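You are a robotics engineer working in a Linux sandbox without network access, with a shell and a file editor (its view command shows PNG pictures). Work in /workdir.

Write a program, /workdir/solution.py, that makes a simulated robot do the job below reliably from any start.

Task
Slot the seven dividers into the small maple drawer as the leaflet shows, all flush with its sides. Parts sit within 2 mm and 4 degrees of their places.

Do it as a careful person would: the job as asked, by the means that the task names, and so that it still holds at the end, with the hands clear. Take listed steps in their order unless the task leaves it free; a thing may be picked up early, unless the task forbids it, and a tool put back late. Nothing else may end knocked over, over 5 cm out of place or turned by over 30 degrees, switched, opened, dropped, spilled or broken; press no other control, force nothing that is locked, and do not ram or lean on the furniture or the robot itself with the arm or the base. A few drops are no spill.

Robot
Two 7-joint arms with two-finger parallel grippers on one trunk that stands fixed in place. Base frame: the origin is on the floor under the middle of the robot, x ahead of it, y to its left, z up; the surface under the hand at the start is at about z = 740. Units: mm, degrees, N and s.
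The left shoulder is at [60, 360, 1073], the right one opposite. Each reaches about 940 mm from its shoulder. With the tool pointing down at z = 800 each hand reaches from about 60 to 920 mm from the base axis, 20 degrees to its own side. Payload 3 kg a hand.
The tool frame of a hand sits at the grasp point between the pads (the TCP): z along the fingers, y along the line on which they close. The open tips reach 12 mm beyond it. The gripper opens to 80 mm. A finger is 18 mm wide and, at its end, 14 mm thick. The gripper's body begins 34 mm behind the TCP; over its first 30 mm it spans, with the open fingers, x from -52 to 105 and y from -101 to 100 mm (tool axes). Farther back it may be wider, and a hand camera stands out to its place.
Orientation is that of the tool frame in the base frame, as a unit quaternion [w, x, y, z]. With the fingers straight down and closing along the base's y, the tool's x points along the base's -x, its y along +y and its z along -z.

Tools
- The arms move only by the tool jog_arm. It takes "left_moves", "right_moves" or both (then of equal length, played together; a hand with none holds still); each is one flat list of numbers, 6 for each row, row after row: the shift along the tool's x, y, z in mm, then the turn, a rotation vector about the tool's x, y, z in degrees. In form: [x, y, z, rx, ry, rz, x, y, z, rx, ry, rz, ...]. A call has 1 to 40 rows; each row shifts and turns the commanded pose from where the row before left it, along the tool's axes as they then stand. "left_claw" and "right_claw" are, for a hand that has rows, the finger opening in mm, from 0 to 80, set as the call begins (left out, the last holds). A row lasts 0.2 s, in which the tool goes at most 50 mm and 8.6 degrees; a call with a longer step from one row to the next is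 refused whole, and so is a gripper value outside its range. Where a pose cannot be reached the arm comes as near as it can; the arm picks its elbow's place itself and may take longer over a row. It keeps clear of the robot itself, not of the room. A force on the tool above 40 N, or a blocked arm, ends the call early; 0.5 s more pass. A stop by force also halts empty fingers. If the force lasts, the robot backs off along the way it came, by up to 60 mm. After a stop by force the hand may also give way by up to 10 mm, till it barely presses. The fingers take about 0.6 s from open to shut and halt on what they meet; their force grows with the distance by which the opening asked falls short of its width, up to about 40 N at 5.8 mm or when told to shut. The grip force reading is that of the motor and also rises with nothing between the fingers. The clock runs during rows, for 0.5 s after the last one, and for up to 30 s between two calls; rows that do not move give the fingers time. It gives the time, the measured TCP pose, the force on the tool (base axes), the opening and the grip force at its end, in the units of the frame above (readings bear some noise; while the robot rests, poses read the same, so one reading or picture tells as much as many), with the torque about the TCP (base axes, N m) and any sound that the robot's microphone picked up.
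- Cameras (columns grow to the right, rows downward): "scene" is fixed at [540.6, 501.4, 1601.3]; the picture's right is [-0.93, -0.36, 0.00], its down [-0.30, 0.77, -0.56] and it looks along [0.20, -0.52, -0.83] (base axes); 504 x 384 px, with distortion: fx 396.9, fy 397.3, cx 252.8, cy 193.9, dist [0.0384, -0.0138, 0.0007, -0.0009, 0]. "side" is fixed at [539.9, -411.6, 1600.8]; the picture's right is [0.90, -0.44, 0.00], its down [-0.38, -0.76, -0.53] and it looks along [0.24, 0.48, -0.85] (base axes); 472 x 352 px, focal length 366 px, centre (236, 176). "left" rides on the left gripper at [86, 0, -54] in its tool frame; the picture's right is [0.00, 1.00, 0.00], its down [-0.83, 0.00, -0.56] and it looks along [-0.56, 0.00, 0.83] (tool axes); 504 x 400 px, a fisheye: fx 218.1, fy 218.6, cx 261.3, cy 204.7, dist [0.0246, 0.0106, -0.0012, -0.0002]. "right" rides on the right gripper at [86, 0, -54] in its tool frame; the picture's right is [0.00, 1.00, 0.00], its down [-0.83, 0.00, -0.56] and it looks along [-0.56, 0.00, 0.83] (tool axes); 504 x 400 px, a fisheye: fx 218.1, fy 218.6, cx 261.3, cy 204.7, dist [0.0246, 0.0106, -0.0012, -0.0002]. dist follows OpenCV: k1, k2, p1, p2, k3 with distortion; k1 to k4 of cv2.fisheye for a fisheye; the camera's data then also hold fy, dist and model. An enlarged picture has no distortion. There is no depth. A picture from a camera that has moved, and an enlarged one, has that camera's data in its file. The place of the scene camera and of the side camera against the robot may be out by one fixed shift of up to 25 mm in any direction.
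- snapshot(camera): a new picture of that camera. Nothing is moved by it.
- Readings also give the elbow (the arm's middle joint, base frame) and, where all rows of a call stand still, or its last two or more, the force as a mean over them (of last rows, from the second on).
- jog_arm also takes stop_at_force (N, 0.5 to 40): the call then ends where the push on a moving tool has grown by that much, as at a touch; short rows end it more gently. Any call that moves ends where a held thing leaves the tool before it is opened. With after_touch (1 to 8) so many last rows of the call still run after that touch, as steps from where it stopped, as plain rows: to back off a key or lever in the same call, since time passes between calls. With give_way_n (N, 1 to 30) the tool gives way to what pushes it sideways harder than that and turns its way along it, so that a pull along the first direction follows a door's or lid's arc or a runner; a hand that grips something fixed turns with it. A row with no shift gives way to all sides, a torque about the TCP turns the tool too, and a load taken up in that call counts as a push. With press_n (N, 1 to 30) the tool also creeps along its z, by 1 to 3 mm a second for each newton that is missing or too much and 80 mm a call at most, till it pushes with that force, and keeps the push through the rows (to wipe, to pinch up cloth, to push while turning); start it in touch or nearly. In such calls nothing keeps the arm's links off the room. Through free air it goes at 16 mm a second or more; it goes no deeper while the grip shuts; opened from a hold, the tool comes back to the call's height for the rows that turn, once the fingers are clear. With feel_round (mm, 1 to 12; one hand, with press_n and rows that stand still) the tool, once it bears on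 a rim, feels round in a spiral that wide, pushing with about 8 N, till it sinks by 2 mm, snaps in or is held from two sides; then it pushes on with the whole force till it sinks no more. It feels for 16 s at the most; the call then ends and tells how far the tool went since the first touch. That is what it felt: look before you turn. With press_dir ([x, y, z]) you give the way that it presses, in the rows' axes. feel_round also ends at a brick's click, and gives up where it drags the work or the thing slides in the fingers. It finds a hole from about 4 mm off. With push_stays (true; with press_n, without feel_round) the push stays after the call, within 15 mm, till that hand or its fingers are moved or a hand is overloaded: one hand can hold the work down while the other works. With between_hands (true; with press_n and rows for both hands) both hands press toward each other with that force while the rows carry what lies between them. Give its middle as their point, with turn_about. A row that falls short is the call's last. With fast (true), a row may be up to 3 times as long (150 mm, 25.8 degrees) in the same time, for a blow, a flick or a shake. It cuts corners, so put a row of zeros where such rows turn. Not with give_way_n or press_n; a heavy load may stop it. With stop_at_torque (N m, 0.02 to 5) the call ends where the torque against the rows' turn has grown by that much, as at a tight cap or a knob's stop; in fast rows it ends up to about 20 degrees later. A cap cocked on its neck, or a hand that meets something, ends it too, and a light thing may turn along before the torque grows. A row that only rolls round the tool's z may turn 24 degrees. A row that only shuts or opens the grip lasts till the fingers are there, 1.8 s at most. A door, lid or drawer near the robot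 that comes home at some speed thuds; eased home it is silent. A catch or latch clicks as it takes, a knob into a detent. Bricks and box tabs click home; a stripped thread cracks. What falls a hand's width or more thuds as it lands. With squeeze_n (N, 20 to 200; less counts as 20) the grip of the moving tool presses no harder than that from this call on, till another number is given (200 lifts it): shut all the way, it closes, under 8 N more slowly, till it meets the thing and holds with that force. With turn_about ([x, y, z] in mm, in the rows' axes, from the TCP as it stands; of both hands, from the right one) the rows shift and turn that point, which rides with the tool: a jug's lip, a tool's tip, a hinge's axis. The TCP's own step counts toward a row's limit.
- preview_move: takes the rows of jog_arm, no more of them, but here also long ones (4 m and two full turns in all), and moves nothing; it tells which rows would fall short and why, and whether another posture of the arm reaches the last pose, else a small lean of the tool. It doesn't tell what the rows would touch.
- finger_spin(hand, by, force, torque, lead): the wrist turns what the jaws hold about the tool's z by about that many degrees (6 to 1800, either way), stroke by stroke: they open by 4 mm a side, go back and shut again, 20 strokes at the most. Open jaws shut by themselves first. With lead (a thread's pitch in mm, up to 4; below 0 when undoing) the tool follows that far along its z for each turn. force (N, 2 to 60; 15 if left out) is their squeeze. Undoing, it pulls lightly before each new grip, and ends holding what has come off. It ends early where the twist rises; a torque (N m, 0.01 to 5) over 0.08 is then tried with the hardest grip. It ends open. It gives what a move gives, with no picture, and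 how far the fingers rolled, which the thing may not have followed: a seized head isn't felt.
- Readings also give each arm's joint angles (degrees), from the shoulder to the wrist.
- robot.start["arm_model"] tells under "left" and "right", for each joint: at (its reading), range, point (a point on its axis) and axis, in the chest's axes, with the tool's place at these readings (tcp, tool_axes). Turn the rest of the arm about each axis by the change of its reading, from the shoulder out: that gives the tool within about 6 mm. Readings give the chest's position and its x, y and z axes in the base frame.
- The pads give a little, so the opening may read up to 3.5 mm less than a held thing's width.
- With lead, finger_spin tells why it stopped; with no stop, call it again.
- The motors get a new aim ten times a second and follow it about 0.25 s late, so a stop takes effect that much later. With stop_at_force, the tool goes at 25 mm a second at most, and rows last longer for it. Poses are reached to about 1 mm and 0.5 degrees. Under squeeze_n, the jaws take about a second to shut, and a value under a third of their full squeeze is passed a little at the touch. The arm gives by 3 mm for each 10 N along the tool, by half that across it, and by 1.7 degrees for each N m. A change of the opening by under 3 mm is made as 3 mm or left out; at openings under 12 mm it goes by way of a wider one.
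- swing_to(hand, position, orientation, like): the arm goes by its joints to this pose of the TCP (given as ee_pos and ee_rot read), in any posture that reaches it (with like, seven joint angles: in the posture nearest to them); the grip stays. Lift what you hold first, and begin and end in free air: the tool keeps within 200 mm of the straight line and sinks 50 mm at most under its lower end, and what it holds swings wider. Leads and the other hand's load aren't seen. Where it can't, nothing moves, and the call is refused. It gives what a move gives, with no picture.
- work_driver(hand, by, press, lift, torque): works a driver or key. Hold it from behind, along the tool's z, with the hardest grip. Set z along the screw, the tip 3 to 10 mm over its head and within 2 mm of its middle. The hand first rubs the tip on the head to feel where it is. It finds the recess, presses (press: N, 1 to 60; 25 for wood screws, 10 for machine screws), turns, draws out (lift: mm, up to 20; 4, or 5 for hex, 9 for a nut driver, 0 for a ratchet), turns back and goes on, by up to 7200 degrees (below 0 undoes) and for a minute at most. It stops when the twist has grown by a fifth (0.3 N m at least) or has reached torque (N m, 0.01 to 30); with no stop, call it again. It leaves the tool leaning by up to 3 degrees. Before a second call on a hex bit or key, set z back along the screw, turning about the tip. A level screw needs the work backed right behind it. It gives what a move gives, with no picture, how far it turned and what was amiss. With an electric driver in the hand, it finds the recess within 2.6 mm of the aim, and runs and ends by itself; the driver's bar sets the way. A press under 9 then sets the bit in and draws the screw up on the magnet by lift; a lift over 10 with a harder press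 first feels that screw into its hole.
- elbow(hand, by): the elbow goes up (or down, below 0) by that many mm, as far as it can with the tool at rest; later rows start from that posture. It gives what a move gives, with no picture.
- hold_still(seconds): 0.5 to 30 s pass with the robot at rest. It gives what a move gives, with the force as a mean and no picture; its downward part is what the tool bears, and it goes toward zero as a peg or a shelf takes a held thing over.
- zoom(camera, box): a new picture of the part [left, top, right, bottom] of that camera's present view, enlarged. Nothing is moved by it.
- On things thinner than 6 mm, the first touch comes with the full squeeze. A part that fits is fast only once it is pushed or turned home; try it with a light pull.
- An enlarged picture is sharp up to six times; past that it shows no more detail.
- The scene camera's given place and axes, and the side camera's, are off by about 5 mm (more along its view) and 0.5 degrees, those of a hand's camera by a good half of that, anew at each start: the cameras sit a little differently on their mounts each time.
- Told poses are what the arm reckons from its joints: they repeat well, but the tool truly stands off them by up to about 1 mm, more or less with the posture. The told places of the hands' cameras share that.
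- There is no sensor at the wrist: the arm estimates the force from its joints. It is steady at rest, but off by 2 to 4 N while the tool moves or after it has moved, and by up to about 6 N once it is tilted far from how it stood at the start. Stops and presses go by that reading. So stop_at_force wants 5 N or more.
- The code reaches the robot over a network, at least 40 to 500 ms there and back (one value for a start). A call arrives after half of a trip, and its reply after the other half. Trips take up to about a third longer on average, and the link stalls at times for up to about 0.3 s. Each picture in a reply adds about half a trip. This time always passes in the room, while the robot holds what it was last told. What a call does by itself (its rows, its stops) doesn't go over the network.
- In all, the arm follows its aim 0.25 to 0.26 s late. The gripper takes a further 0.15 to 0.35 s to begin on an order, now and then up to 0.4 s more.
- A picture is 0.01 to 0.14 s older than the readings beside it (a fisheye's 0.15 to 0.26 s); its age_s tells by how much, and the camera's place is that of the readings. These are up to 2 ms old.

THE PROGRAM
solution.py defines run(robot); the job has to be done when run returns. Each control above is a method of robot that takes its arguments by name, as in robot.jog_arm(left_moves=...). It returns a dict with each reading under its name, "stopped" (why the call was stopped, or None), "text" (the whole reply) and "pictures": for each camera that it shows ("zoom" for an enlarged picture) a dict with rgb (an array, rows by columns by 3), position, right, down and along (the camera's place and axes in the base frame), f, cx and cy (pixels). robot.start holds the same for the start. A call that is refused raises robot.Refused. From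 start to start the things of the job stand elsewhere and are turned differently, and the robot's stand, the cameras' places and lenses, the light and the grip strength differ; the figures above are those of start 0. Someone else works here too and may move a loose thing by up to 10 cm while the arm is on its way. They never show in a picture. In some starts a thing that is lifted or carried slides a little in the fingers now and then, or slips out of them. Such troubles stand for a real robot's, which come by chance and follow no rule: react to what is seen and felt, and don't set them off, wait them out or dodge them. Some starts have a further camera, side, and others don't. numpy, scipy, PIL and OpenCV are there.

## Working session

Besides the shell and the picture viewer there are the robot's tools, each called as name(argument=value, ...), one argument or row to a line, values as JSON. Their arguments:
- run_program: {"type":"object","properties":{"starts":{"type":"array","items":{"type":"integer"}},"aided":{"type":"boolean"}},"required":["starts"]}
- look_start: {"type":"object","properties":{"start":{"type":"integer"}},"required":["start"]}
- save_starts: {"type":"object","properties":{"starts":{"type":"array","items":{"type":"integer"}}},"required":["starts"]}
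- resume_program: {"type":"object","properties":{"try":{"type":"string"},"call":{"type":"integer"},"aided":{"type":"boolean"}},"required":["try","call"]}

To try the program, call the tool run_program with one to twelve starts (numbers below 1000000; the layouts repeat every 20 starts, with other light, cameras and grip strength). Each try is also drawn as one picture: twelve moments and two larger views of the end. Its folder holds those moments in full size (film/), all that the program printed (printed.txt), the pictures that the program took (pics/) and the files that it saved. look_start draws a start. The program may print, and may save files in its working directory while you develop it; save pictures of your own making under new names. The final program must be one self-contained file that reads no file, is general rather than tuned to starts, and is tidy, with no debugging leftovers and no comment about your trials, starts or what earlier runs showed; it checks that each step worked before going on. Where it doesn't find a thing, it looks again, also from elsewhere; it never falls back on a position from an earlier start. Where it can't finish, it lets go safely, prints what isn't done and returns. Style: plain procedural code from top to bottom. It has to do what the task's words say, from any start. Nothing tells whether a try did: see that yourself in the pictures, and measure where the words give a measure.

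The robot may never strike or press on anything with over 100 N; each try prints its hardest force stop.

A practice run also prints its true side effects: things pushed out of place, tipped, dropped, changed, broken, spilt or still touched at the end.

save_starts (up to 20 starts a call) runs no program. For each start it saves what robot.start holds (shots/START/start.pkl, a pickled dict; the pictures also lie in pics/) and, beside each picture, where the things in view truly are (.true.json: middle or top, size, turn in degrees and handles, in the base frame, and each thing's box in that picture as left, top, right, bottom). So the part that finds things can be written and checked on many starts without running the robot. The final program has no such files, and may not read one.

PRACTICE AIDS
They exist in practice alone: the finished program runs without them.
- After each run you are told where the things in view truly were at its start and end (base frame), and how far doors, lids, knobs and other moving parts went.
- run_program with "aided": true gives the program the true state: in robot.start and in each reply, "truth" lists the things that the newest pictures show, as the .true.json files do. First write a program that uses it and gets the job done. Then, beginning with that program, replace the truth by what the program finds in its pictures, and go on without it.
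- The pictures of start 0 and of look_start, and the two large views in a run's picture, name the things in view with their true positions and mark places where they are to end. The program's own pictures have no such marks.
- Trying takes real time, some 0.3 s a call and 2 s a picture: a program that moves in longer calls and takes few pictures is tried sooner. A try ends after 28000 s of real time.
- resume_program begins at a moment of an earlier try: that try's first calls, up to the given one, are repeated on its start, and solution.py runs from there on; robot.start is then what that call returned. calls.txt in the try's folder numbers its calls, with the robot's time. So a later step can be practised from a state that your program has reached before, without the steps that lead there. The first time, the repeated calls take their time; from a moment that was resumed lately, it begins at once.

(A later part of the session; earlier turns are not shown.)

```bash
cd /workdir && ls src && wc -l src/*.py && cat build.sh && cat src/a_geometry.py
```

```text
a_geometry.py
b_vision.py
c_motion.py
d_find.py
dev.py
e_plan.py
f_work.py
g_search.py
h_recover.py
x1.py
x2.py
x3.py
x4.py
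x5.py
x6.py
x7.py
x8.py
x9.py
xr.py
z_run.py
  222 src/a_geometry.py
  183 src/b_vision.py
  143 src/c_motion.py
  127 src/d_find.py
   85 src/dev.py
   98 src/e_plan.py
  192 src/f_work.py
  169 src/g_search.py
  211 src/h_recover.py
   48 src/x1.py
   69 src/x2.py
   38 src/x3.py
   33 src/x4.py
   34 src/x5.py
   11 src/x6.py
   18 src/x7.py
   29 src/x8.py
   34 src/x9.py
   10 src/xr.py
   46 src/z_run.py
 1800 total
#!/bin/sh
cd /workdir; cat src/[a-z]_*.py > tmp/final.py
if [ "$1" = final ]; then cp tmp/final.py solution.py; else cat tmp/final.py src/dev.py $1 > solution.py; fi
python -c "import ast;ast.parse(open('solution.py').read())" && wc -l solution.py
import functools
import itertools

import cv2
import numpy as np
from scipy.optimize import least_squares
from scipy.spatial.transform import Rotation

HANDS = ("left", "right")
HEIGHT, THICKNESS = 55.0, 9.0
LONG_Y, CROSS_X, LAP_DEPTH = 45.0, 51.0, 27.0
HALF_LENGTH = {"cross up": 117.5, "cross down": 117.5, "long": 123.5, "short": 35.25}
RIM_OVER_TABLE, RACK_OVER_TABLE = 64.0, 61.0

# What stands on each board (kind, x, y), and the leaflet's steps with their seats in the drawer (x, y, yaw).
RACKS = {"left": [("cross up", 0, -55), ("long", 0, 0), ("short", -60, 55)],
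         "right": [("cross down", 0, 55), ("long", 0, 0), ("short", -60, -55), ("short", 60, -55)]}
LEAFLET = [("cross up", [(CROSS_X, 0, 90)]),
           ("long", [(0, LONG_Y, 0), (0, -LONG_Y, 0)]),
           ("cross down", [(-CROSS_X, 0, 90)]),
           ("short", [(0, 82.25, -90), (0, -82.25, 90), (88.25, 0, 180)])]


# ---------------------------------------------------------------- frames

def frame(shift=(0, 0, 0), turn=(0, 0, 0)):
    pose = np.eye(4)
    pose[:3, :3] = Rotation.from_rotvec(turn, degrees=True).as_matrix()
    pose[:3, 3] = shift
    return pose


def level(shift, yaw=0.0):
    return frame(shift, (0, 0, yaw))


def twist(pose):
    return np.r_[pose[:3, 3], Rotation.from_matrix(pose[:3, :3]).as_rotvec(degrees=True)]


def inverse(pose):
    return np.linalg.inv(pose)


def carry(pose, points):
    return np.asarray(points, float) @ pose[:3, :3].T + pose[:3, 3]


def heading(pose):
    """The turn about the vertical that is left when the frame's z is swung upright the shortest way."""
    return float(np.degrees(np.arctan2(pose[1, 0] - pose[0, 1], pose[0, 0] + pose[1, 1])))


def slant(pose):
    """The swing (a rotation vector) that takes the frame's z from upright to where it points."""
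    return twist(pose @ level((0, 0, 0), -heading(pose)))[3:]


def upright(pose):
    return level(pose[:3, 3], heading(pose))


def raised(pose, by):
    return frame((0, 0, by)) @ pose


def wrap(angle):
    return (angle + 180.0) % 360.0 - 180.0


DOWN = frame(turn=(0, 180, 0))
HALF_TURN = frame(turn=(0, 0, 180))
ROLLED_OVER, END_OVER_END = frame((0, 0, -HEIGHT), (180, 0, 0)), frame((0, 0, -HEIGHT), (0, 180, 0))


# ---------------------------------------------------------------- shapes

def solid(add, cut=()):
    """A shape made of boxes less boxes: points along its edges, their directions, and its boxes."""
    add, cut = (np.array(b, float).reshape(-1, 3, 2) for b in (add, cut))
    grid = [np.unique(np.concatenate([add, cut])[:, k]) for k in range(3)]
    cells = np.stack(np.meshgrid(*[(g[1:] + g[:-1]) / 2 for g in grid], indexing="ij"), -1)[..., None, :]
    inside = [((cells > b[:, :, 0]) & (cells < b[:, :, 1])).all(-1).any(-1) for b in (add, cut)]
    full = inside[0] & ~inside[1]
    points, ways, convex = [], [], []
    for k in range(3):
        a, b = (k + 1) % 3, (k + 2) % 3
        q = np.pad(full, 1).transpose(a, b, k).astype(int)
        four = q[1:, 1:], q[:-1, 1:], q[1:, :-1], q[:-1, :-1]
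        crease = sum(c << n for n, c in enumerate(four)) * (sum(four) % 2)
        for i, j in zip(*np.nonzero(crease.any(-1))):
            breaks = np.nonzero(np.diff(crease[i, j]))[0]
            for first, last in zip(breaks[:-1], breaks[1:]):
                length = grid[k][last] - grid[k][first]
                if crease[i, j, first + 1] and length > 2.5:
                    count = max(1, int(length / (2.6 if length < 20 else 5.0)))
                    along = np.zeros((count, 3))
                    along[:, a], along[:, b] = grid[a][i], grid[b][j]
                    along[:, k] = np.linspace(grid[k][first], grid[k][last], count + 2)[1:-1]
                    points += list(along)
                    ways += [np.eye(3)[k]] * count
                    convex += [sum(four)[i, j, first + 1] == 1] * count
    boxes = []
    for corner in np.argwhere(full):
        if full[tuple(corner)]:
            span = [slice(c, c + 1) for c in corner]
            for k in (2, 1, 0):
                while span[k].stop < full.shape[k]:
                    wider = span[:k] + [slice(span[k].start, span[k].stop + 1)] + span[k + 1:]
                    if not full[tuple(wider)].all():
                        break
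                    span = wider
            full[tuple(span)] = False
            boxes.append([[g[s.start], g[s.stop]] for g, s in zip(grid, span)])
    return {"points": np.array(points), "ways": np.array(ways), "convex": np.array(convex), "boxes": np.array(boxes)}


def drawer_shape():
    """Origin in the middle of the rim, x toward the back."""
    deep, gap = [-HEIGHT, 0], 4.85
    add = [[[-132, 132], [-126, 126], [-RIM_OVER_TABLE, 0]],
           [[-151.3, -132], [-139.3, 139.3], [-RIM_OVER_TABLE, 18.2]],
           [[-175, -136], [-40, 40], [18.2, 20]]]
    cut = [[[-120, 120], [-114, 114], deep], [[0, 124], [-gap, gap], deep]]
    cut += [[[x - gap, x + gap], [-118, 118], deep] for x in (-CROSS_X, 0, CROSS_X)]
    cut += [[[-124, 124], [y - gap, y + gap], deep] for y in (-LONG_Y, LONG_Y)]
    return solid(add, cut)


def divider_shape(kind):
    """Origin in the middle of the top edge, x along it; a long one has its upper slot toward -x."""
    half, deep, gap = HALF_LENGTH[kind], [-HEIGHT, 0], 4.85
    upper, lower = [-28, 0], [-HEIGHT, 28 - HEIGHT]
    slots = {"cross up": [(-LONG_Y, upper), (LONG_Y, upper)], "cross down": [(-LONG_Y, lower), (LONG_Y, lower)],
             "long": [(-CROSS_X, upper), (CROSS_X, lower)], "short": []}[kind]
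    cut = [[[x - gap, x + gap], [-4.5, 4.5], z] for x, z in slots]
    if slots:
        cut += [[[-gap, gap], y, deep] for y in ([-4.5, -1.5], [1.5, 4.5])]
    return solid([[[-half, half], [-4.5, 4.5], deep]], cut)


def board_shape(side):
    """Origin over its middle, level with the top edges of the dividers that stand in its slots."""
    top = 22 - RACK_OVER_TABLE
    slots = [[[x - HALF_LENGTH[kind] - 2, x + HALF_LENGTH[kind] + 2], [y - 5.25, y + 5.25], [-HEIGHT, top]]
             for kind, x, y in RACKS[side]]
    shape = solid([[[-137.5, 137.5], [-82.5, 82.5], [-RACK_OVER_TABLE, top]]], slots)
    lit = (shape["points"][:, 2] == top) | (abs(shape["points"][:, 1]) > 70) | (abs(shape["points"][:, 0]) > 130)
    return {name: value if name == "boxes" else value[lit] for name, value in shape.items()}


def gripper_boxes(opening):
    """In the tool's frame: the fingers and the body, then the block, the camera with its stalk, and the wrist."""
    h = opening / 2
    finger = [[[-9, 9], [h, h + 14], [-5, 12]], [[-10, 10], [h + 3, h + 21], [-13, -5]],
              [[-10, 10], [h + 3, h + 27], [-35, -13]]]
    return np.array(finger + [[x, [-y[1], -y[0]], z] for x, y, z in finger] + [
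        [[-21, 21], [-101, 101], [-104, -35]], [[-52, -21], [-17, 17], [-88, -44]], [[76, 112], [-17, 17], [-84, -42]],
        [[21, 76], [-6, 6], [-104, -64]], [[-70, 70], [-70, 70], [-240, -104]]], float)


@functools.cache
def gripper_shape(opening):
    return solid(gripper_boxes(opening))


SHAPES = {kind: divider_shape(kind) for kind in HALF_LENGTH}
SHAPES.update({"drawer": drawer_shape(), "left board": board_shape("left"), "right board": board_shape("right")})


def seat_pose(seat):
    return level((seat[0], seat[1], 0), seat[2])


def holder(kind, parts, pose):
    """A drawer or a board as one rigid thing with the dividers in it, each given as (kind, seat)."""
    pieces = []
    for name, seat in [(kind, (0, 0, 0))] + parts:
        shape, at = SHAPES[name], seat_pose(seat)
        pieces.append((carry(at, shape["points"]), shape["ways"] @ at[:3, :3].T, shape["convex"],
                       np.sort(carry(at, shape["boxes"].transpose(0, 2, 1)), axis=1).transpose(0, 2, 1)))
    shape = dict(zip(("points", "ways", "convex", "boxes"), map(np.concatenate, zip(*pieces))))
    return {"kind": kind, "parts": parts, "pose": pose, "shape": shape}


def divider(kind, pose):
    return {"kind": kind, "pose": pose, "shape": SHAPES[kind]}


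def symmetries(kind):
    """The turns that leave a divider as it was."""
    return [np.eye(4)] + {"long": [END_OVER_END], "short": [HALF_TURN, END_OVER_END, ROLLED_OVER]}.get(kind, [HALF_TURN])


def gripper(pose, opening):
    return {"pose": pose, "shape": gripper_shape(opening)}


def leaflet_zone(drawer):
    """The room behind the drawer in which the leaflet leans."""
    pose = level(drawer["pose"][:3, 3] + (145, 0, -RIM_OVER_TABLE)) @ frame(turn=(0, 30, 0))
    return {"pose": pose, "shape": solid([[[0, 300], [-270, 270], [-200, 330]]])}


def clearance(points, things, table):
    """How far points lie outside the table and the things; below 0 inside."""
    room = points[..., 2] - table
    for thing in things:
        x, y, z = np.moveaxis(carry(inverse(thing["pose"]), points), -1, 0)
        for (x0, x1), (y0, y1), (z0, z1) in thing["shape"]["boxes"]:
            room = np.minimum(room, np.max([x0 - x, x - x1, y0 - y, y - y1, z0 - z, z - z1], axis=0))
    return room


def outline(thing):
    return carry(thing["pose"], thing["shape"]["points"])


def gap(thing, others, table=-np.inf):
    """The least room between a thing and the others or the table."""
    theirs = np.concatenate([outline(other) for other in others])
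    return min(clearance(outline(thing), others, table).min(), clearance(theirs, [thing], -np.inf).min())
```

```bash
cd /workdir && cat src/b_vision.py src/c_motion.py
```

```text
# ---------------------------------------------------------------- seeing

def camera_pose(picture):
    pose = np.eye(4)
    pose[:3, :3] = Rotation.from_matrix(np.c_[picture["right"], picture["down"], picture["along"]]).as_matrix()
    pose[:3, 3] = picture["position"]
    return pose


def project(picture, points):
    """Pixels of points given in the camera's axes."""
    x, y, z = points[..., 0], points[..., 1], points[..., 2]
    if picture.get("model") == "fisheye":
        k, r = picture["dist"], np.hypot(x, y) + 1e-9
        angle = np.arctan2(r, z)
        scale = angle * np.polyval([k[3], k[2], k[1], k[0], 1], angle ** 2) / r
        scale = np.where(angle < 1.08, scale, 1e3)
    else:
        scale = 1 / np.maximum(z, 1e-3)
    return np.stack([picture["cx"] + picture["f"] * x * scale,
                     picture["cy"] + picture.get("fy", picture["f"]) * y * scale], -1)


def hidden(points, eye, boxes):
    ray = eye - points
    ray = np.where(abs(ray) < 1e-9, 1e-9, ray)[:, None]
    a = (boxes[None, :, :, 0] + 0.1 - points[:, None]) / ray
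    b = (boxes[None, :, :, 1] - 0.1 - points[:, None]) / ray
    enter, leave = np.minimum(a, b).max(-1), np.maximum(a, b).min(-1)
    return ((leave > np.maximum(enter, 0)) & (enter < 1)).any(-1)


def in_sight(view, points, things):
    """Which points (base frame) lie in the picture with nothing known before them."""
    pixels = project(view, carry(inverse(view["eye"]), points))
    rows, columns = view["rgb"].shape[:2]
    seen = (pixels > 5).all(1) & (pixels < [columns - 6, rows - 6]).all(1)
    screens = view["grippers"] + [(t["pose"], t["shape"]["boxes"]) for t in things]
    for pose, boxes in screens:
        back = inverse(pose)
        seen[seen] = ~hidden(carry(back, points[seen]), carry(back, view["eye"][:3, 3]), boxes)
    return seen


def nearest_edges(view, pixels, normals, reach):
    """For each pixel the offset of the best straight edge along its normal, and that edge's contrast."""
    steps = np.arange(-np.ceil(reach.max()) - 1, np.ceil(reach.max()) + 1.1, 0.5)
    tangents = normals[:, ::-1] * [1, -1]
    spots = (pixels[:, None, None] + steps[:, None, None] * normals[:, None, None]
             + np.linspace(-3, 3, 5)[:, None] * tangents[:, None, None]).astype(np.float32)
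    flat = spots.reshape(len(pixels), -1, 2)
    profile = cv2.remap(view["smooth"], flat[..., 0], flat[..., 1], cv2.INTER_CUBIC).reshape(*spots.shape[:3], 3)
    rise = profile[:, 2:] - profile[:, :-2]
    slope = np.linalg.norm(rise.mean(2), axis=-1)
    evenness = slope ** 2 / ((rise ** 2).sum(-1).mean(-1) + 1e-6)
    steps, middle = steps[2:-2], slope[:, 1:-1]
    peak = (middle >= slope[:, 2:]) & (middle > slope[:, :-2]) & (abs(steps) <= reach[:, None])
    strength = middle * peak * evenness[:, 1:-1] ** 2
    best = (np.sqrt(strength) * np.exp(-0.5 * (steps / reach[:, None]) ** 2)).argmax(1)
    rows = np.arange(len(pixels))
    a, b, c = slope[rows, best], slope[rows, best + 1], slope[rows, best + 2]
    offset = steps[best] + np.clip(0.25 * (a - c) / np.minimum(a - 2 * b + c, -1e-6), -0.25, 0.25)
    return offset, strength[rows, best] / (profile[rows, best + 2].mean((-1, -2)) + 25)


def motion_jacobian(points):
    """How points move with a small shift (mm) and turn (degrees) of their frame."""
    turn = np.cross(np.eye(3)[None], points[:, None]).transpose(0, 2, 1) * np.pi / 180
    return np.concatenate([np.broadcast_to(np.eye(3), turn.shape), turn], -1)


def edge_equations(view, thing, chosen, reach_mm):
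    """Offsets (px) from the thing's drawn edges to those in the picture, and how thing and camera change them."""
    shape = thing["shape"]
    points = shape["points"][chosen]
    into = inverse(view["eye"]) @ thing["pose"]
    local = carry(into, points)
    pixels = project(view, local)
    lens = np.stack([project(view, local + 0.01 * e) - pixels for e in np.eye(3)], -1) * 100
    tangents = np.einsum("nij,nj->ni", lens, shape["ways"][chosen] @ into[:3, :3].T)
    normals = tangents[:, ::-1] * [-1, 1] / (np.linalg.norm(tangents, axis=1, keepdims=True) + 1e-9)
    gain = np.einsum("ni,nij->nj", normals, lens)
    scale = np.linalg.norm(gain, axis=1)
    reach = np.clip(reach_mm * scale, 1.5, 25)
    offset, contrast = nearest_edges(view, pixels, normals, reach)
    by_thing = np.einsum("nj,njk->nk", gain @ into[:3, :3], motion_jacobian(points))
    by_camera = -np.einsum("nj,njk->nk", gain, motion_jacobian(local))
    noise = np.hypot(0.25, 0.12 * scale) * np.where(shape["convex"][chosen], 1, 2)
    width = np.maximum(1.5 * noise, reach / 3.5)
    worth = shape["worth"][chosen] if "worth" in shape else np.ones(len(chosen))
    weight = np.clip(worth * contrast / 0.12, 0, np.sqrt(worth)) ** 2 / (1 + (offset / width) ** 2) ** 2 / noise ** 2
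    found = (np.sqrt(worth) * contrast > 0.04) & (abs(offset) < reach / 2)
    exact = worth * found / (1 + (offset / noise) ** 2)
    return offset, weight, by_thing, by_camera, (found.sum(), exact.sum(), len(found))


def fit(views, things, spreads, reaches, shifts=()):
    """Move things until their edges lie on those in the views.

    spreads holds, for the first things, six standard deviations each; the others only block the sight.
    shifts holds pairs (views, spread) of cameras that may move together.
    Each moved thing gets "seen", the number of its edge points in sight, "match", the share of them
    that were found, and "score", which also counts how exactly they lie.
    """
    count = len(spreads)
    spread = np.concatenate([np.array(s, float) for s in spreads] + [np.array(s, float) for _, s in shifts])
    total = np.zeros(len(spread))
    for step, reach_mm in enumerate(reaches):
        if step % 3 == 0:
            sights = [(view, n, np.nonzero(in_sight(view, carry(t["pose"], t["shape"]["points"]), things))[0])
                      for view in views for n, t in enumerate(things[:count])]
        normal, pull = np.diag(spread ** -2), -total * spread ** -2
        tally = np.zeros((count, 3))
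        for view, n, chosen in sights:
            if len(chosen):
                offset, weight, by_thing, by_camera, found = edge_equations(view, things[n], chosen, reach_mm)
                rows = np.zeros((len(chosen), len(spread)))
                rows[:, 6 * n:6 * n + 6] = by_thing
                for m, (group, _) in enumerate(shifts, count):
                    if any(view is v for v in group):
                        rows[:, 6 * m:6 * m + 6] = by_camera
                normal += 0.25 * rows.T @ (rows * weight[:, None])
                pull += 0.25 * rows.T @ (offset * weight)
                tally[n] += found
        change = np.linalg.solve(normal, pull)
        total += change
        moves = [frame(c[:3], c[3:]) for c in change.reshape(-1, 6)]
        for thing, move in zip(things[:count], moves):
            thing["pose"] = thing["pose"] @ move
        for (group, _), move in zip(shifts, moves[count:]):
            for view in group:
                view["eye"] = view["eye"] @ move
    for thing, (found, exact, seen) in zip(things, tally):
        thing.update(match=found / max(seen, 1), score=exact / max(seen, 1), seen=int(seen))
    return total.reshape(-1, 6)


def from_above(view, middle, radius, z, cell):
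    """The view laid out on a level plane (rows along x, log brightness), and where it is valid."""
    span = np.arange(-int(radius / cell), int(radius / cell) + 1) * cell
    spots = np.stack(np.meshgrid(middle[0] + span, middle[1] + span, [z], indexing="ij"), -1)[:, :, 0]
    pixels = project(view, carry(inverse(view["eye"]), spots)).astype(np.float32)
    rows, columns = view["rgb"].shape[:2]
    valid = ((pixels > 3).all(-1) & (pixels < [columns - 4, rows - 4]).all(-1)).astype(np.uint8)
    flat = cv2.remap(np.log(view["smooth"].mean(2) + 20), pixels[..., 0], pixels[..., 1], cv2.INTER_LINEAR)
    return flat, cv2.erode(valid, np.ones((5, 5), np.uint8))


def edge_map(flat, valid, faint=0.05, crowding=0.0):
    """The edges in a laid-out view, each as a vector of twice its angle; faint and crowded ones count less."""
    gx, gy = cv2.Sobel(flat, cv2.CV_32F, 0, 1) / 8, cv2.Sobel(flat, cv2.CV_32F, 1, 0) / 8
    power = gx * gx + gy * gy
    power += faint ** 2 + crowding * cv2.GaussianBlur(power, (0, 0), 3)
    return (np.dstack([gx * gx - gy * gy, 2 * gx * gy]) * (valid / power)[..., None]).astype(np.float32)


def candidates(view, shape, middle, radius, yaws, cell, how_many):
    """The level poses near middle at which the shape's upper edges best cover those in the view."""
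    flat = shape["ways"][:, 2] == 0
    layers = [(z, flat & (shape["points"][:, 2] == z)) for z in (0, 18.2, 22 - RACK_OVER_TABLE)]
    half = int(np.linalg.norm(shape["points"][:, :2], axis=1).max() / cell) + 2
    maps = [(edge_map(*from_above(view, middle, (int(radius / cell) + half + 0.5) * cell, middle[2] + z, cell)), on)
            for z, on in layers if on.any()]
    found = []
    for yaw in yaws:
        turn, score = level((0, 0, 0), yaw), 0
        for edges, on in maps:
            spots, ways = carry(turn, shape["points"][on])[:, :2] / cell + half, carry(turn, shape["ways"][on])
            doubled = np.c_[ways[:, 1] ** 2 - ways[:, 0] ** 2, -2 * ways[:, 0] * ways[:, 1]]
            pattern = np.zeros((2 * half + 1, 2 * half + 1, 2), np.float32)
            for corner in itertools.product((0, 1), repeat=2):
                near = np.floor(spots).astype(int) + corner
                np.add.at(pattern, tuple(near.T), doubled * (1 - abs(spots - near)).prod(1, keepdims=True))
            score = score + cv2.matchTemplate(edges, pattern, cv2.TM_CCORR)
        peaks = np.argwhere(score >= cv2.dilate(score, np.ones((5, 5), np.uint8)))
        for peak in peaks[np.argsort(-score[tuple(peaks.T)])[:how_many]]:
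            found.append((score[tuple(peak)], *(middle[:2] + (peak - len(score) // 2) * cell), yaw))
    best = []
    for score, x, y, yaw in sorted(found, reverse=True):
        if len(best) < how_many and all(np.hypot(x - a, y - b) > 6 or abs(wrap(yaw - c)) > 5 for a, b, c in best):
            best.append((x, y, yaw))
    return [level((x, y, middle[2]), yaw) for x, y, yaw in best]


# ---------------------------------------------------------------- the arms and their cameras

SHOULDER = {"left": np.array([60.0, 360.0]), "right": np.array([60.0, -360.0])}
SIDE = {"left": 1, "right": -1}
TRAVEL_HEIGHT = 170.0


def reading(job, hand, name):
    return np.array(job["reply"][f"{hand}_{name}"], float)


def tool_pose(job, hand):
    pose = np.eye(4)
    pose[:3, :3] = Rotation.from_quat(np.roll(reading(job, hand, "ee_rot"), -1)).as_matrix()
    pose[:3, 3] = reading(job, hand, "ee_pos")
    return pose


def stretch(hand, spot):
    return float(np.linalg.norm(np.asarray(spot)[:2] - SHOULDER[hand]))


def within_reach(hand, spot, limit):
    spot = np.array(spot, float)
    spot[:2] = SHOULDER[hand] + (spot[:2] - SHOULDER[hand]) * min(1, limit / stretch(hand, spot))
    return spot


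def wrist(pose):
    return pose[:3, 3] - 210 * pose[:3, 2]


def forearm(hand, pose):
    """About which way the forearm points with the tool at this pose."""
    out = (wrist(pose)[:2] - SHOULDER[hand]) / stretch(hand, wrist(pose))
    return np.r_[0.82 * out, -0.57]


def bearing(hand, pose):
    """The heading at which the tool would be in line with the forearm."""
    x, y, _ = carry(frame(turn=-slant(pose @ DOWN)), forearm(hand, pose))
    return float(np.degrees(np.arctan2(y, x)))


def wrist_turn(hand, pose):
    """How far the wrist is turned from the middle of its range with the tool at this pose."""
    return wrap(heading(pose @ DOWN) - bearing(hand, pose) + 45 * SIDE[hand])


def way_between(hand, start, goal, step):
    """Poses along a straight line that turn the wrist the way its range allows."""
    yaw = wrist_turn(hand, goal) - wrist_turn(hand, start) + bearing(hand, goal) - bearing(hand, start)
    swing = slant(goal @ DOWN) - slant(start @ DOWN)
    shift = goal[:3, 3] - start[:3, 3]
    need = max(np.linalg.norm(shift) / step, (abs(yaw) + np.linalg.norm(swing)) / 8.0)
    pace = np.ones(max(1, int(np.ceil(need))))
    if need > 2:
        pace = np.r_[0.5, pace[1:], 0.5]
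    return [frame(start[:3, 3] + share * shift, slant(start @ DOWN) + share * swing)
            @ level((0, 0, 0), heading(start @ DOWN) + share * yaw) @ DOWN for share in np.cumsum(pace) / pace.sum()]


def jog(job, hand, poses, claw=None, **options):
    """Play one row for each pose, keeping track of the commanded pose. Returns why it was stopped, or None."""
    if claw is not None:
        options[f"{hand}_claw"] = float(claw)
    for first in range(0, len(poses), 40):
        aim, rows = job["aim"][hand], []
        for pose in poses[first:first + 40]:
            row = np.round(twist(inverse(aim) @ pose), 1)
            aim = aim @ frame(row[:3], row[3:])
            rows += row.tolist()
        job["reply"] = job["robot"].jog_arm(**{f"{hand}_moves": rows}, **options)
        job["aim"][hand] = tool_pose(job, hand) if job["reply"]["stopped"] else aim
        if job["reply"]["stopped"]:
            break
    return job["reply"]["stopped"]


def move(job, hand, *goals, step=40.0, **options):
    """Straight lines through the goals, with a short rest at each."""
    poses = []
    for start, goal in zip([job["aim"][hand], *goals], goals):
        poses += way_between(hand, start, goal, step) + [goal]
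    return jog(job, hand, poses, **options)


def set_grip(job, hand, opening):
    jog(job, hand, [job["aim"][hand]], claw=opening)
    jog(job, hand, [job["aim"][hand]] * 2)


def travel(job, hand, goal, claw=None):
    """Up, across and down to a pose in free air. True if the tool got there."""
    here, top = job["aim"][hand], job["table"] + TRAVEL_HEIGHT
    far = np.linalg.norm(goal[:2, 3] - here[:2, 3]) > 25 or abs(wrap(heading(goal) - heading(here))) > 10
    corners = [raised(pose, top - pose[2, 3]) for pose in (here, goal) if far and pose[2, 3] < top - 1]
    stopped = move(job, hand, *corners, goal, goal, claw=claw)
    miss = twist(inverse(job["aim"][hand]) @ tool_pose(job, hand))
    there = not stopped and abs(miss[:3]).max() < 2 and abs(miss[3:]).max() < 1
    miss *= 0.2 if there else 1
    job["aim"][hand] = job["aim"][hand] @ frame(miss[:3], miss[3:])
    return there


def park(job, hand):
    travel(job, hand, level((430, 470 * SIDE[hand], job["table"] + 270)) @ DOWN)


def take_turn(job, hand):
    """Get the other hand out of the way."""
    if job["working"] not in (None, hand):
        park(job, job["working"])
    job["working"] = hand


def take_view(job, hand, box=None):
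    """A picture of a hand's camera, or an enlarged part of it, with the true place of its eye."""
    if box is None:
        reply = job["robot"].snapshot(camera=hand)
    else:
        reply = job["robot"].zoom(camera=hand, box=[int(round(v)) for v in box])
    job["reply"] = {**job["reply"], **reply}
    view = dict(reply["pictures"][hand if box is None else "zoom"])
    tool = camera_pose(view) @ inverse(job["mount"][hand])
    tool[:3, 3] = reading(job, hand, "ee_pos")
    view.update(hand=hand, tool=tool, eye=tool @ job["lens"][hand],
                smooth=cv2.GaussianBlur(view["rgb"].astype(np.float32), (0, 0), 0.6),
                grippers=[(tool_pose(job, h), gripper_boxes(reading(job, h, "grip_width"))[:7 if h == hand else None]
                           + np.array([-2, 2])) for h in HANDS])
    return view


def close_up(job, view, spots, margin):
    """An enlarged picture of the part of a view that holds the given spots."""
    pixels = project(view, carry(inverse(view["eye"]), spots))
    size = np.array(view["rgb"].shape[1::-1])
    pixels = np.clip(pixels, 0, size)
    half = min(np.ptp(pixels, axis=0).max() / 2 + margin, 130)
    middle = np.clip((pixels.min(0) + pixels.max(0)) / 2, half, size - half)
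    return take_view(job, view["hand"], np.r_[middle - half, middle + half])
```

```bash
cd /workdir && cat src/d_find.py src/e_plan.py src/z_run.py
```

```text
# ---------------------------------------------------------------- finding the things

# How far a fit may move a thing (mm and degrees), and how far off it seeks edges in each of its rounds (mm).
LOOSE = [6, 6, 6, 0.6, 0.6, 2]
RESTING = [3, 3, 1.5, 0.15, 0.15, 1]
STANDING = [1.5, 1.5, 1.0, 1.0, 0.15, 0.7]
JITTER = [0.25, 0.25, 0.25, 0.04, 0.04, 0.04]
WIDE, FINE, ROUGH = [5, 4, 3, 2, 1.5, 1], [2.5, 2, 1.5, 1, 1, 1], [5, 4, 3, 2.4, 2.4, 2.4]


def evidence(thing):
    return (thing["match"] - 0.3) * thing["seen"]


def surroundings(job, thing):
    return [other for other in job["holders"] if other is not thing]


def best_fit(view, thing, poses, others, spread):
    tries = [dict(thing, pose=pose) for pose in poses]
    for trial in tries:
        fit([view], [trial] + others, [spread], WIDE if thing["kind"] == "drawer" else ROUGH)
    return max(tries, key=evidence)


def recognise(job, view, thing, radius=130, held=()):
    """Follow the drawer or a board from where it was last; if it isn't there, search round about. True if seen."""
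    others, last = surroundings(job, thing) + list(held), upright(thing["pose"])
    best = best_fit(view, thing, [last], others, RESTING)
    if best["match"] < 0.65:
        guesses = candidates(view, thing["shape"], last[:3, 3], radius, heading(last) + np.arange(-36, 37, 2.0), 2.5, 4)
        best = best_fit(view, thing, [upright(best["pose"])] + guesses, others, RESTING)
    seen = best["match"] > 0.5 and best["seen"] > 100
    if seen:
        thing["pose"] = best["pose"]
    return seen


def look_for(job, hand, thing, held=None):
    """Look from above, and from other sides if need be. True if the thing was found."""
    x, y = thing["pose"][:2, 3]
    for back, aside, height in ((100, 0, 220), (60, 90, 290), (60, -90, 290), (200, 0, 330)):
        travel(job, hand, level(within_reach(hand, (x - back, y + aside, job["table"] + height), 740)) @ DOWN)
        view = take_view(job, hand)
        in_hand = [divider(held["kind"], view["tool"] @ DOWN @ held["grip"])] if held else []
        if recognise(job, view, thing, 180, in_hand):
            return True
    return False


def sight_drawer(view, middle, yaws, rises):
    """The empty drawer as one view alone shows it, sought at several heights since the camera may be off."""
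    drawer = holder("drawer", [], np.eye(4))
    guesses = [guess for rise in rises for guess in candidates(view, drawer["shape"], middle + (0, 0, rise), 24, yaws, 2, 2)]
    return best_fit(view, drawer, guesses, [], LOOSE)


def sightings_of_drawer(job, hand, start):
    """Views of the empty drawer from several sides, each with the drawer that it shows."""
    travel(job, hand, level(start) @ DOWN)
    view, side = take_view(job, hand), SIDE[hand]
    middle = np.array([700, 50, job["table"] + RIM_OVER_TABLE])
    rough = candidates(view, SHAPES["drawer"], middle, 330, np.arange(-180, 180, 2.5), 3, 1)[0]
    yaws = [heading(rough) + quarter + turn for quarter in (0, 90, 180, 270) for turn in (-2, 0, 2)]
    pairs = [(view, sight_drawer(view, rough[:3, 3], yaws, range(-18, 19, 6)))]
    if pairs[0][1]["match"] < 0.55:
        return []
    middle, yaw = pairs[0][1]["pose"][:3, 3], heading(pairs[0][1]["pose"])
    for turn, tilt, x, y, z, limit in ((0, -30, -90, 40, 120, 760), (0, 22, -20, 60, 150, 690),
                                       (-75, 0, -20, 90, 140, 750), (75, 0, -20, 20, 140, 750)):
        spot = within_reach(hand, middle + (x, y * side, z), limit)
        travel(job, hand, level(spot, turn * side) @ frame(turn=(0, tilt, 0)) @ DOWN)
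        view = take_view(job, hand)
        pairs.append((view, sight_drawer(view, middle, yaw + np.arange(-1, 2), range(-8, 9, 4))))
    best = max(seen["match"] for _, seen in pairs)
    return [pair for pair in pairs if pair[1]["match"] > max(0.55, best - 0.2)]


def calibrate(job, hand):
    """Find the drawer, and by it where the hand's camera truly sits. Returns the drawer, or None."""
    corners = np.array(list(itertools.product((-120, 120), (-120, 120), (0,))), float)
    for x, y, z in ((600, 200, 300), (520, 100, 330), (680, 120, 330), (600, 20, 260)):
        pairs = sightings_of_drawer(job, hand, (x, y * SIDE[hand], job["table"] + z))
        if len(pairs) < 4:
            continue

        def misfit(x):
            fix, mean = frame(x[:3], x[3:6]), carry(pairs[0][1]["pose"] @ frame(x[6:9], x[9:]), corners)
            gaps = [carry(view["eye"] @ fix @ inverse(view["eye"]) @ seen["pose"], corners) - mean for view, seen in pairs]
            return np.r_[np.ravel(gaps), x[:6] / [5, 5, 10, 0.5, 0.5, 0.5]]

        solved = least_squares(misfit, np.zeros(12), loss="soft_l1", f_scale=0.5)
        fix, views = frame(solved.x[:3], solved.x[3:6]), [view for view, _ in pairs]
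        drawer = holder("drawer", [], pairs[0][1]["pose"] @ frame(solved.x[6:9], solved.x[9:]))
        for view in views:
            view["eye"] = view["eye"] @ fix
        rest = fit(views, [drawer], [[3, 3, 3, 0.3, 0.3, 1]], FINE,
                   [(views, [3, 3, 3, 0.2, 0.2, 0.2])] + [([view], JITTER) for view in views])[1]
        if drawer["match"] > 0.6 and abs(solved.fun[:-6]).max() < 3:
            job["lens"][hand] = job["lens"][hand] @ fix @ frame(rest[:3], rest[3:])
            return drawer
    return None


def find_in_hand(views, part, others, slides):
    """Where a divider held by its faces now sits. It can pivot between the pads and slide along them, nothing else."""
    hand_pose = views[0]["tool"] @ DOWN
    shape = dict(part["shape"], worth=np.where(part["shape"]["ways"][:, 1] == 1, 5.0, 1.0))

    def attempt(grip, slid):
        trial = {"shape": shape, "pose": hand_pose @ grip}
        fit(views, [trial] + others, [[1.5, 0.3, 1.2, 0.02, 2, 0.2] if slid else [0.15, 0.3, 0.08, 0.02, 2, 0.2]], FINE)
        pivot = twist(inverse(hand_pose @ part["grip"]) @ trial["pose"])[4]
        trial["score"] *= (0.88 if slid else 1) * (1 - 0.1 * min(abs(pivot), 1.5))
        return trial

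    best = max((attempt(frame((0, 0, slide), (0, pitch, 0)) @ part["grip"], slide != 0)
                for slide in slides for pitch in (0, -1.5, 1.5, -3, 3, -5, 5, -7, 7)), key=lambda trial: trial["score"])
    if len(slides) > 1:
        shifted = [attempt(inverse(hand_pose) @ best["pose"] @ frame((x, 0, 0)), True) for x in (-9, -6, -3, 3, 6, 9)]
        best = max([best] + shifted, key=lambda trial: trial["score"])
    if best["match"] > 0.5:
        part["grip"] = inverse(hand_pose) @ best["pose"]
    part["pose"] = hand_pose @ part["grip"]
    return best["match"] > 0.5


# ---------------------------------------------------------------- reach, and drawing the drawer near

PICK_REACH, SEAT_REACH, ARM_REACH = 785.0, 762.0, 790.0


def near_side(drawer):
    """The quarter turn of the drawer's frame whose -x side faces the robot."""
    return -90 * round(heading(drawer["pose"]) / 90)


def pull_direction(job):
    """The way toward the robot on which the drawer keeps clear of the boards."""
    drawer = job["drawer"]
    foot = outline(drawer)[drawer["shape"]["points"][:, 2] == -RIM_OVER_TABLE]
    options = []
    for turn in range(-12, 13, 2):
        way = -level((0, 0, 0), heading(drawer["pose"]) + near_side(drawer) + turn)[:3, 0]
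        swept = np.concatenate([foot + s * way for s in range(20, 181, 20)])
        room = min((abs(carry(inverse(board["pose"]), swept)[:, :2]) - (137.5, 82.5)).max(1).min() for board in job["boards"])
        options.append((min(room, 12) - 0.3 * abs(turn), way))
    return max(options, key=lambda option: option[0])[1]


def pull_needed(hand, spot, way):
    return next((s for s in range(0, 300, 5) if stretch(hand, spot + s * way) <= SEAT_REACH), 300)


def plan(job):
    """For each seat that is still empty, in the leaflet's order: a hand, a divider, and how far to pull the drawer."""
    drawer, way, steps = job["drawer"], pull_direction(job), []

    def cheapest(source, seat):
        board, part = source
        start, goal = (board["pose"] @ seat_pose(part[1]))[:3, 3], (drawer["pose"] @ seat_pose(seat))[:3, 3]
        options = []
        for hand in HANDS:
            pull = pull_needed(hand, goal, way)
            cost = pull + 20 * max(0, stretch(hand, start) - PICK_REACH) + 0.1 * (stretch(hand, start) + stretch(hand, goal))
            options.append({"hand": hand, "board": board, "part": part, "seat": seat, "pull": pull, "cost": cost})
        return min(options, key=lambda option: option["cost"])

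    for kind, seats in LEAFLET:
        empty = [seat for seat in seats if (kind, seat) not in drawer["parts"]]
        sources = [(board, part) for board in job["boards"] for part in board["parts"] if part[0] == kind]
        orders = [[cheapest(*pair) for pair in zip(order, empty)] for order in itertools.permutations(sources)]
        steps += min(orders, key=lambda order: sum(step["cost"] ** 2 for step in order))
    return steps


def shove(job, hand, contact, claw, shift):
    """Slide the drawer by shift with the sides of the fingers, set down at contact (x, y, z, yaw in its frame)."""
    drawer = job["drawer"]
    take_turn(job, hand)
    for _ in range(3):
        start = upright(drawer["pose"]) @ level(contact[:3], contact[3]) @ DOWN
        travel(job, hand, raised(start, 70), claw=claw)
        if not (recognise(job, take_view(job, hand), drawer) or look_for(job, hand, drawer)):
            return False
        before, start = drawer["pose"][:3, 3], upright(drawer["pose"]) @ level(contact[:3], contact[3]) @ DOWN
        if np.linalg.norm(job["aim"][hand][:3, 3] - raised(start, 70)[:3, 3]) < 10:
            break
    else:
        return False
    way = shift / np.linalg.norm(shift)
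    move(job, hand, raised(start, 42))
    if not move(job, hand, start, step=5, stop_at_force=10):
        move(job, hand, frame(shift + 7 * way) @ start, step=5, stop_at_force=30)
        drawer["pose"] = frame(job["aim"][hand][:3, 3] - start[:3, 3] - 7 * way) @ drawer["pose"]
        move(job, hand, frame(-6 * way) @ job["aim"][hand])
    travel(job, hand, raised(job["aim"][hand], 100))
    if not (recognise(job, take_view(job, hand), drawer) or look_for(job, hand, drawer)):
        return False
    job["pulled"] = job["pulled"] + (drawer["pose"][:3, 3] - before) * (1, 1, 0)
    return np.linalg.norm(drawer["pose"][:3, 3] - before - shift) < 20


def nearer_hand(job):
    return min(HANDS, key=lambda hand: stretch(hand, job["drawer"]["pose"][:3, 3]))


def draw_near(job, hand, distance):
    """Pull the drawer toward the robot with the shut fingers inside its near wall, in line with its weight."""
    turn = near_side(job["drawer"]) % 360
    contact = {0: (-103, 0), 90: (-25, -97), 180: (103, 0), 270: (-25, 97)}[turn]
    return shove(job, hand, (*contact, -3, turn), 0, pull_direction(job) * distance)


def push_back(job):
    """Push the drawer back to just short of where it stood, with the open fingers outside its near wall."""
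    for _ in range(3):
        distance, turn = np.linalg.norm(job["pulled"]), near_side(job["drawer"]) % 360
        if distance < 30:
            return True
        contact = {0: (-192, 0, 14), 90: (-25, -143, -3), 180: (149, 0, -3), 270: (-25, 143, -3)}[turn]
        shove(job, nearer_hand(job), (*contact, turn), 46, -job["pulled"] * (distance - 12) / distance)
    return np.linalg.norm(job["pulled"]) < 45


# ---------------------------------------------------------------- the job

def run(robot):
    job = {"robot": robot, "reply": robot.start, "table": 740.0, "working": "right", "pulled": np.zeros(3), "holders": []}
    job["aim"] = {hand: tool_pose(job, hand) for hand in HANDS}
    job["mount"] = {hand: inverse(job["aim"][hand]) @ camera_pose(robot.start["pictures"][hand]) for hand in HANDS}
    job["lens"], job["boards"] = dict(job["mount"]), []
    for hand in HANDS:
        take_turn(job, hand)
        job["drawer"] = calibrate(job, hand)
        if job["drawer"] is None:
            print("Not done: the drawer was not found.")
            return
        x, y, z = job["drawer"]["pose"][:3, 3]
        job["table"] = z - RIM_OVER_TABLE
        parts = [(kind, (along, across, 0)) for kind, along, across in RACKS[hand]]
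        job["boards"].append(holder(f"{hand} board", parts, level((x, y + 270 * SIDE[hand], job["table"] + RACK_OVER_TABLE))))
        job["holders"] = [job["drawer"]] + job["boards"]
        if not look_for(job, hand, job["boards"][-1]):
            print(f"Not done: the {hand} board of dividers was not found.")
            return
    for _ in range(20):
        steps = plan(job)
        if not steps:
            break
        step, hand = steps[0], steps[0]["hand"]
        if step["pull"] > 15:
            draw_near(job, nearer_hand(job), max(later["pull"] for later in steps) + 5)
            continue
        take_turn(job, hand)
        turns = hand_turns(job, step)
        part = take(job, step, turns[0])
        if part is None:
            continue
        part["grip"] = part["grip"] @ level((0, 0, 0), turns[1])
        if not slot_in(job, hand, part, seat_pose(step["seat"])):
            if not survey(job, hand, part, step):
                print("Not done:", part["kind"])
                return
        let_go(job, hand)
        refill(job["drawer"], job["drawer"]["parts"] + [(part["kind"], step["seat"])])
        look_aside(job, hand, step)
    push_back(job)
    park(job, job["working"])
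```

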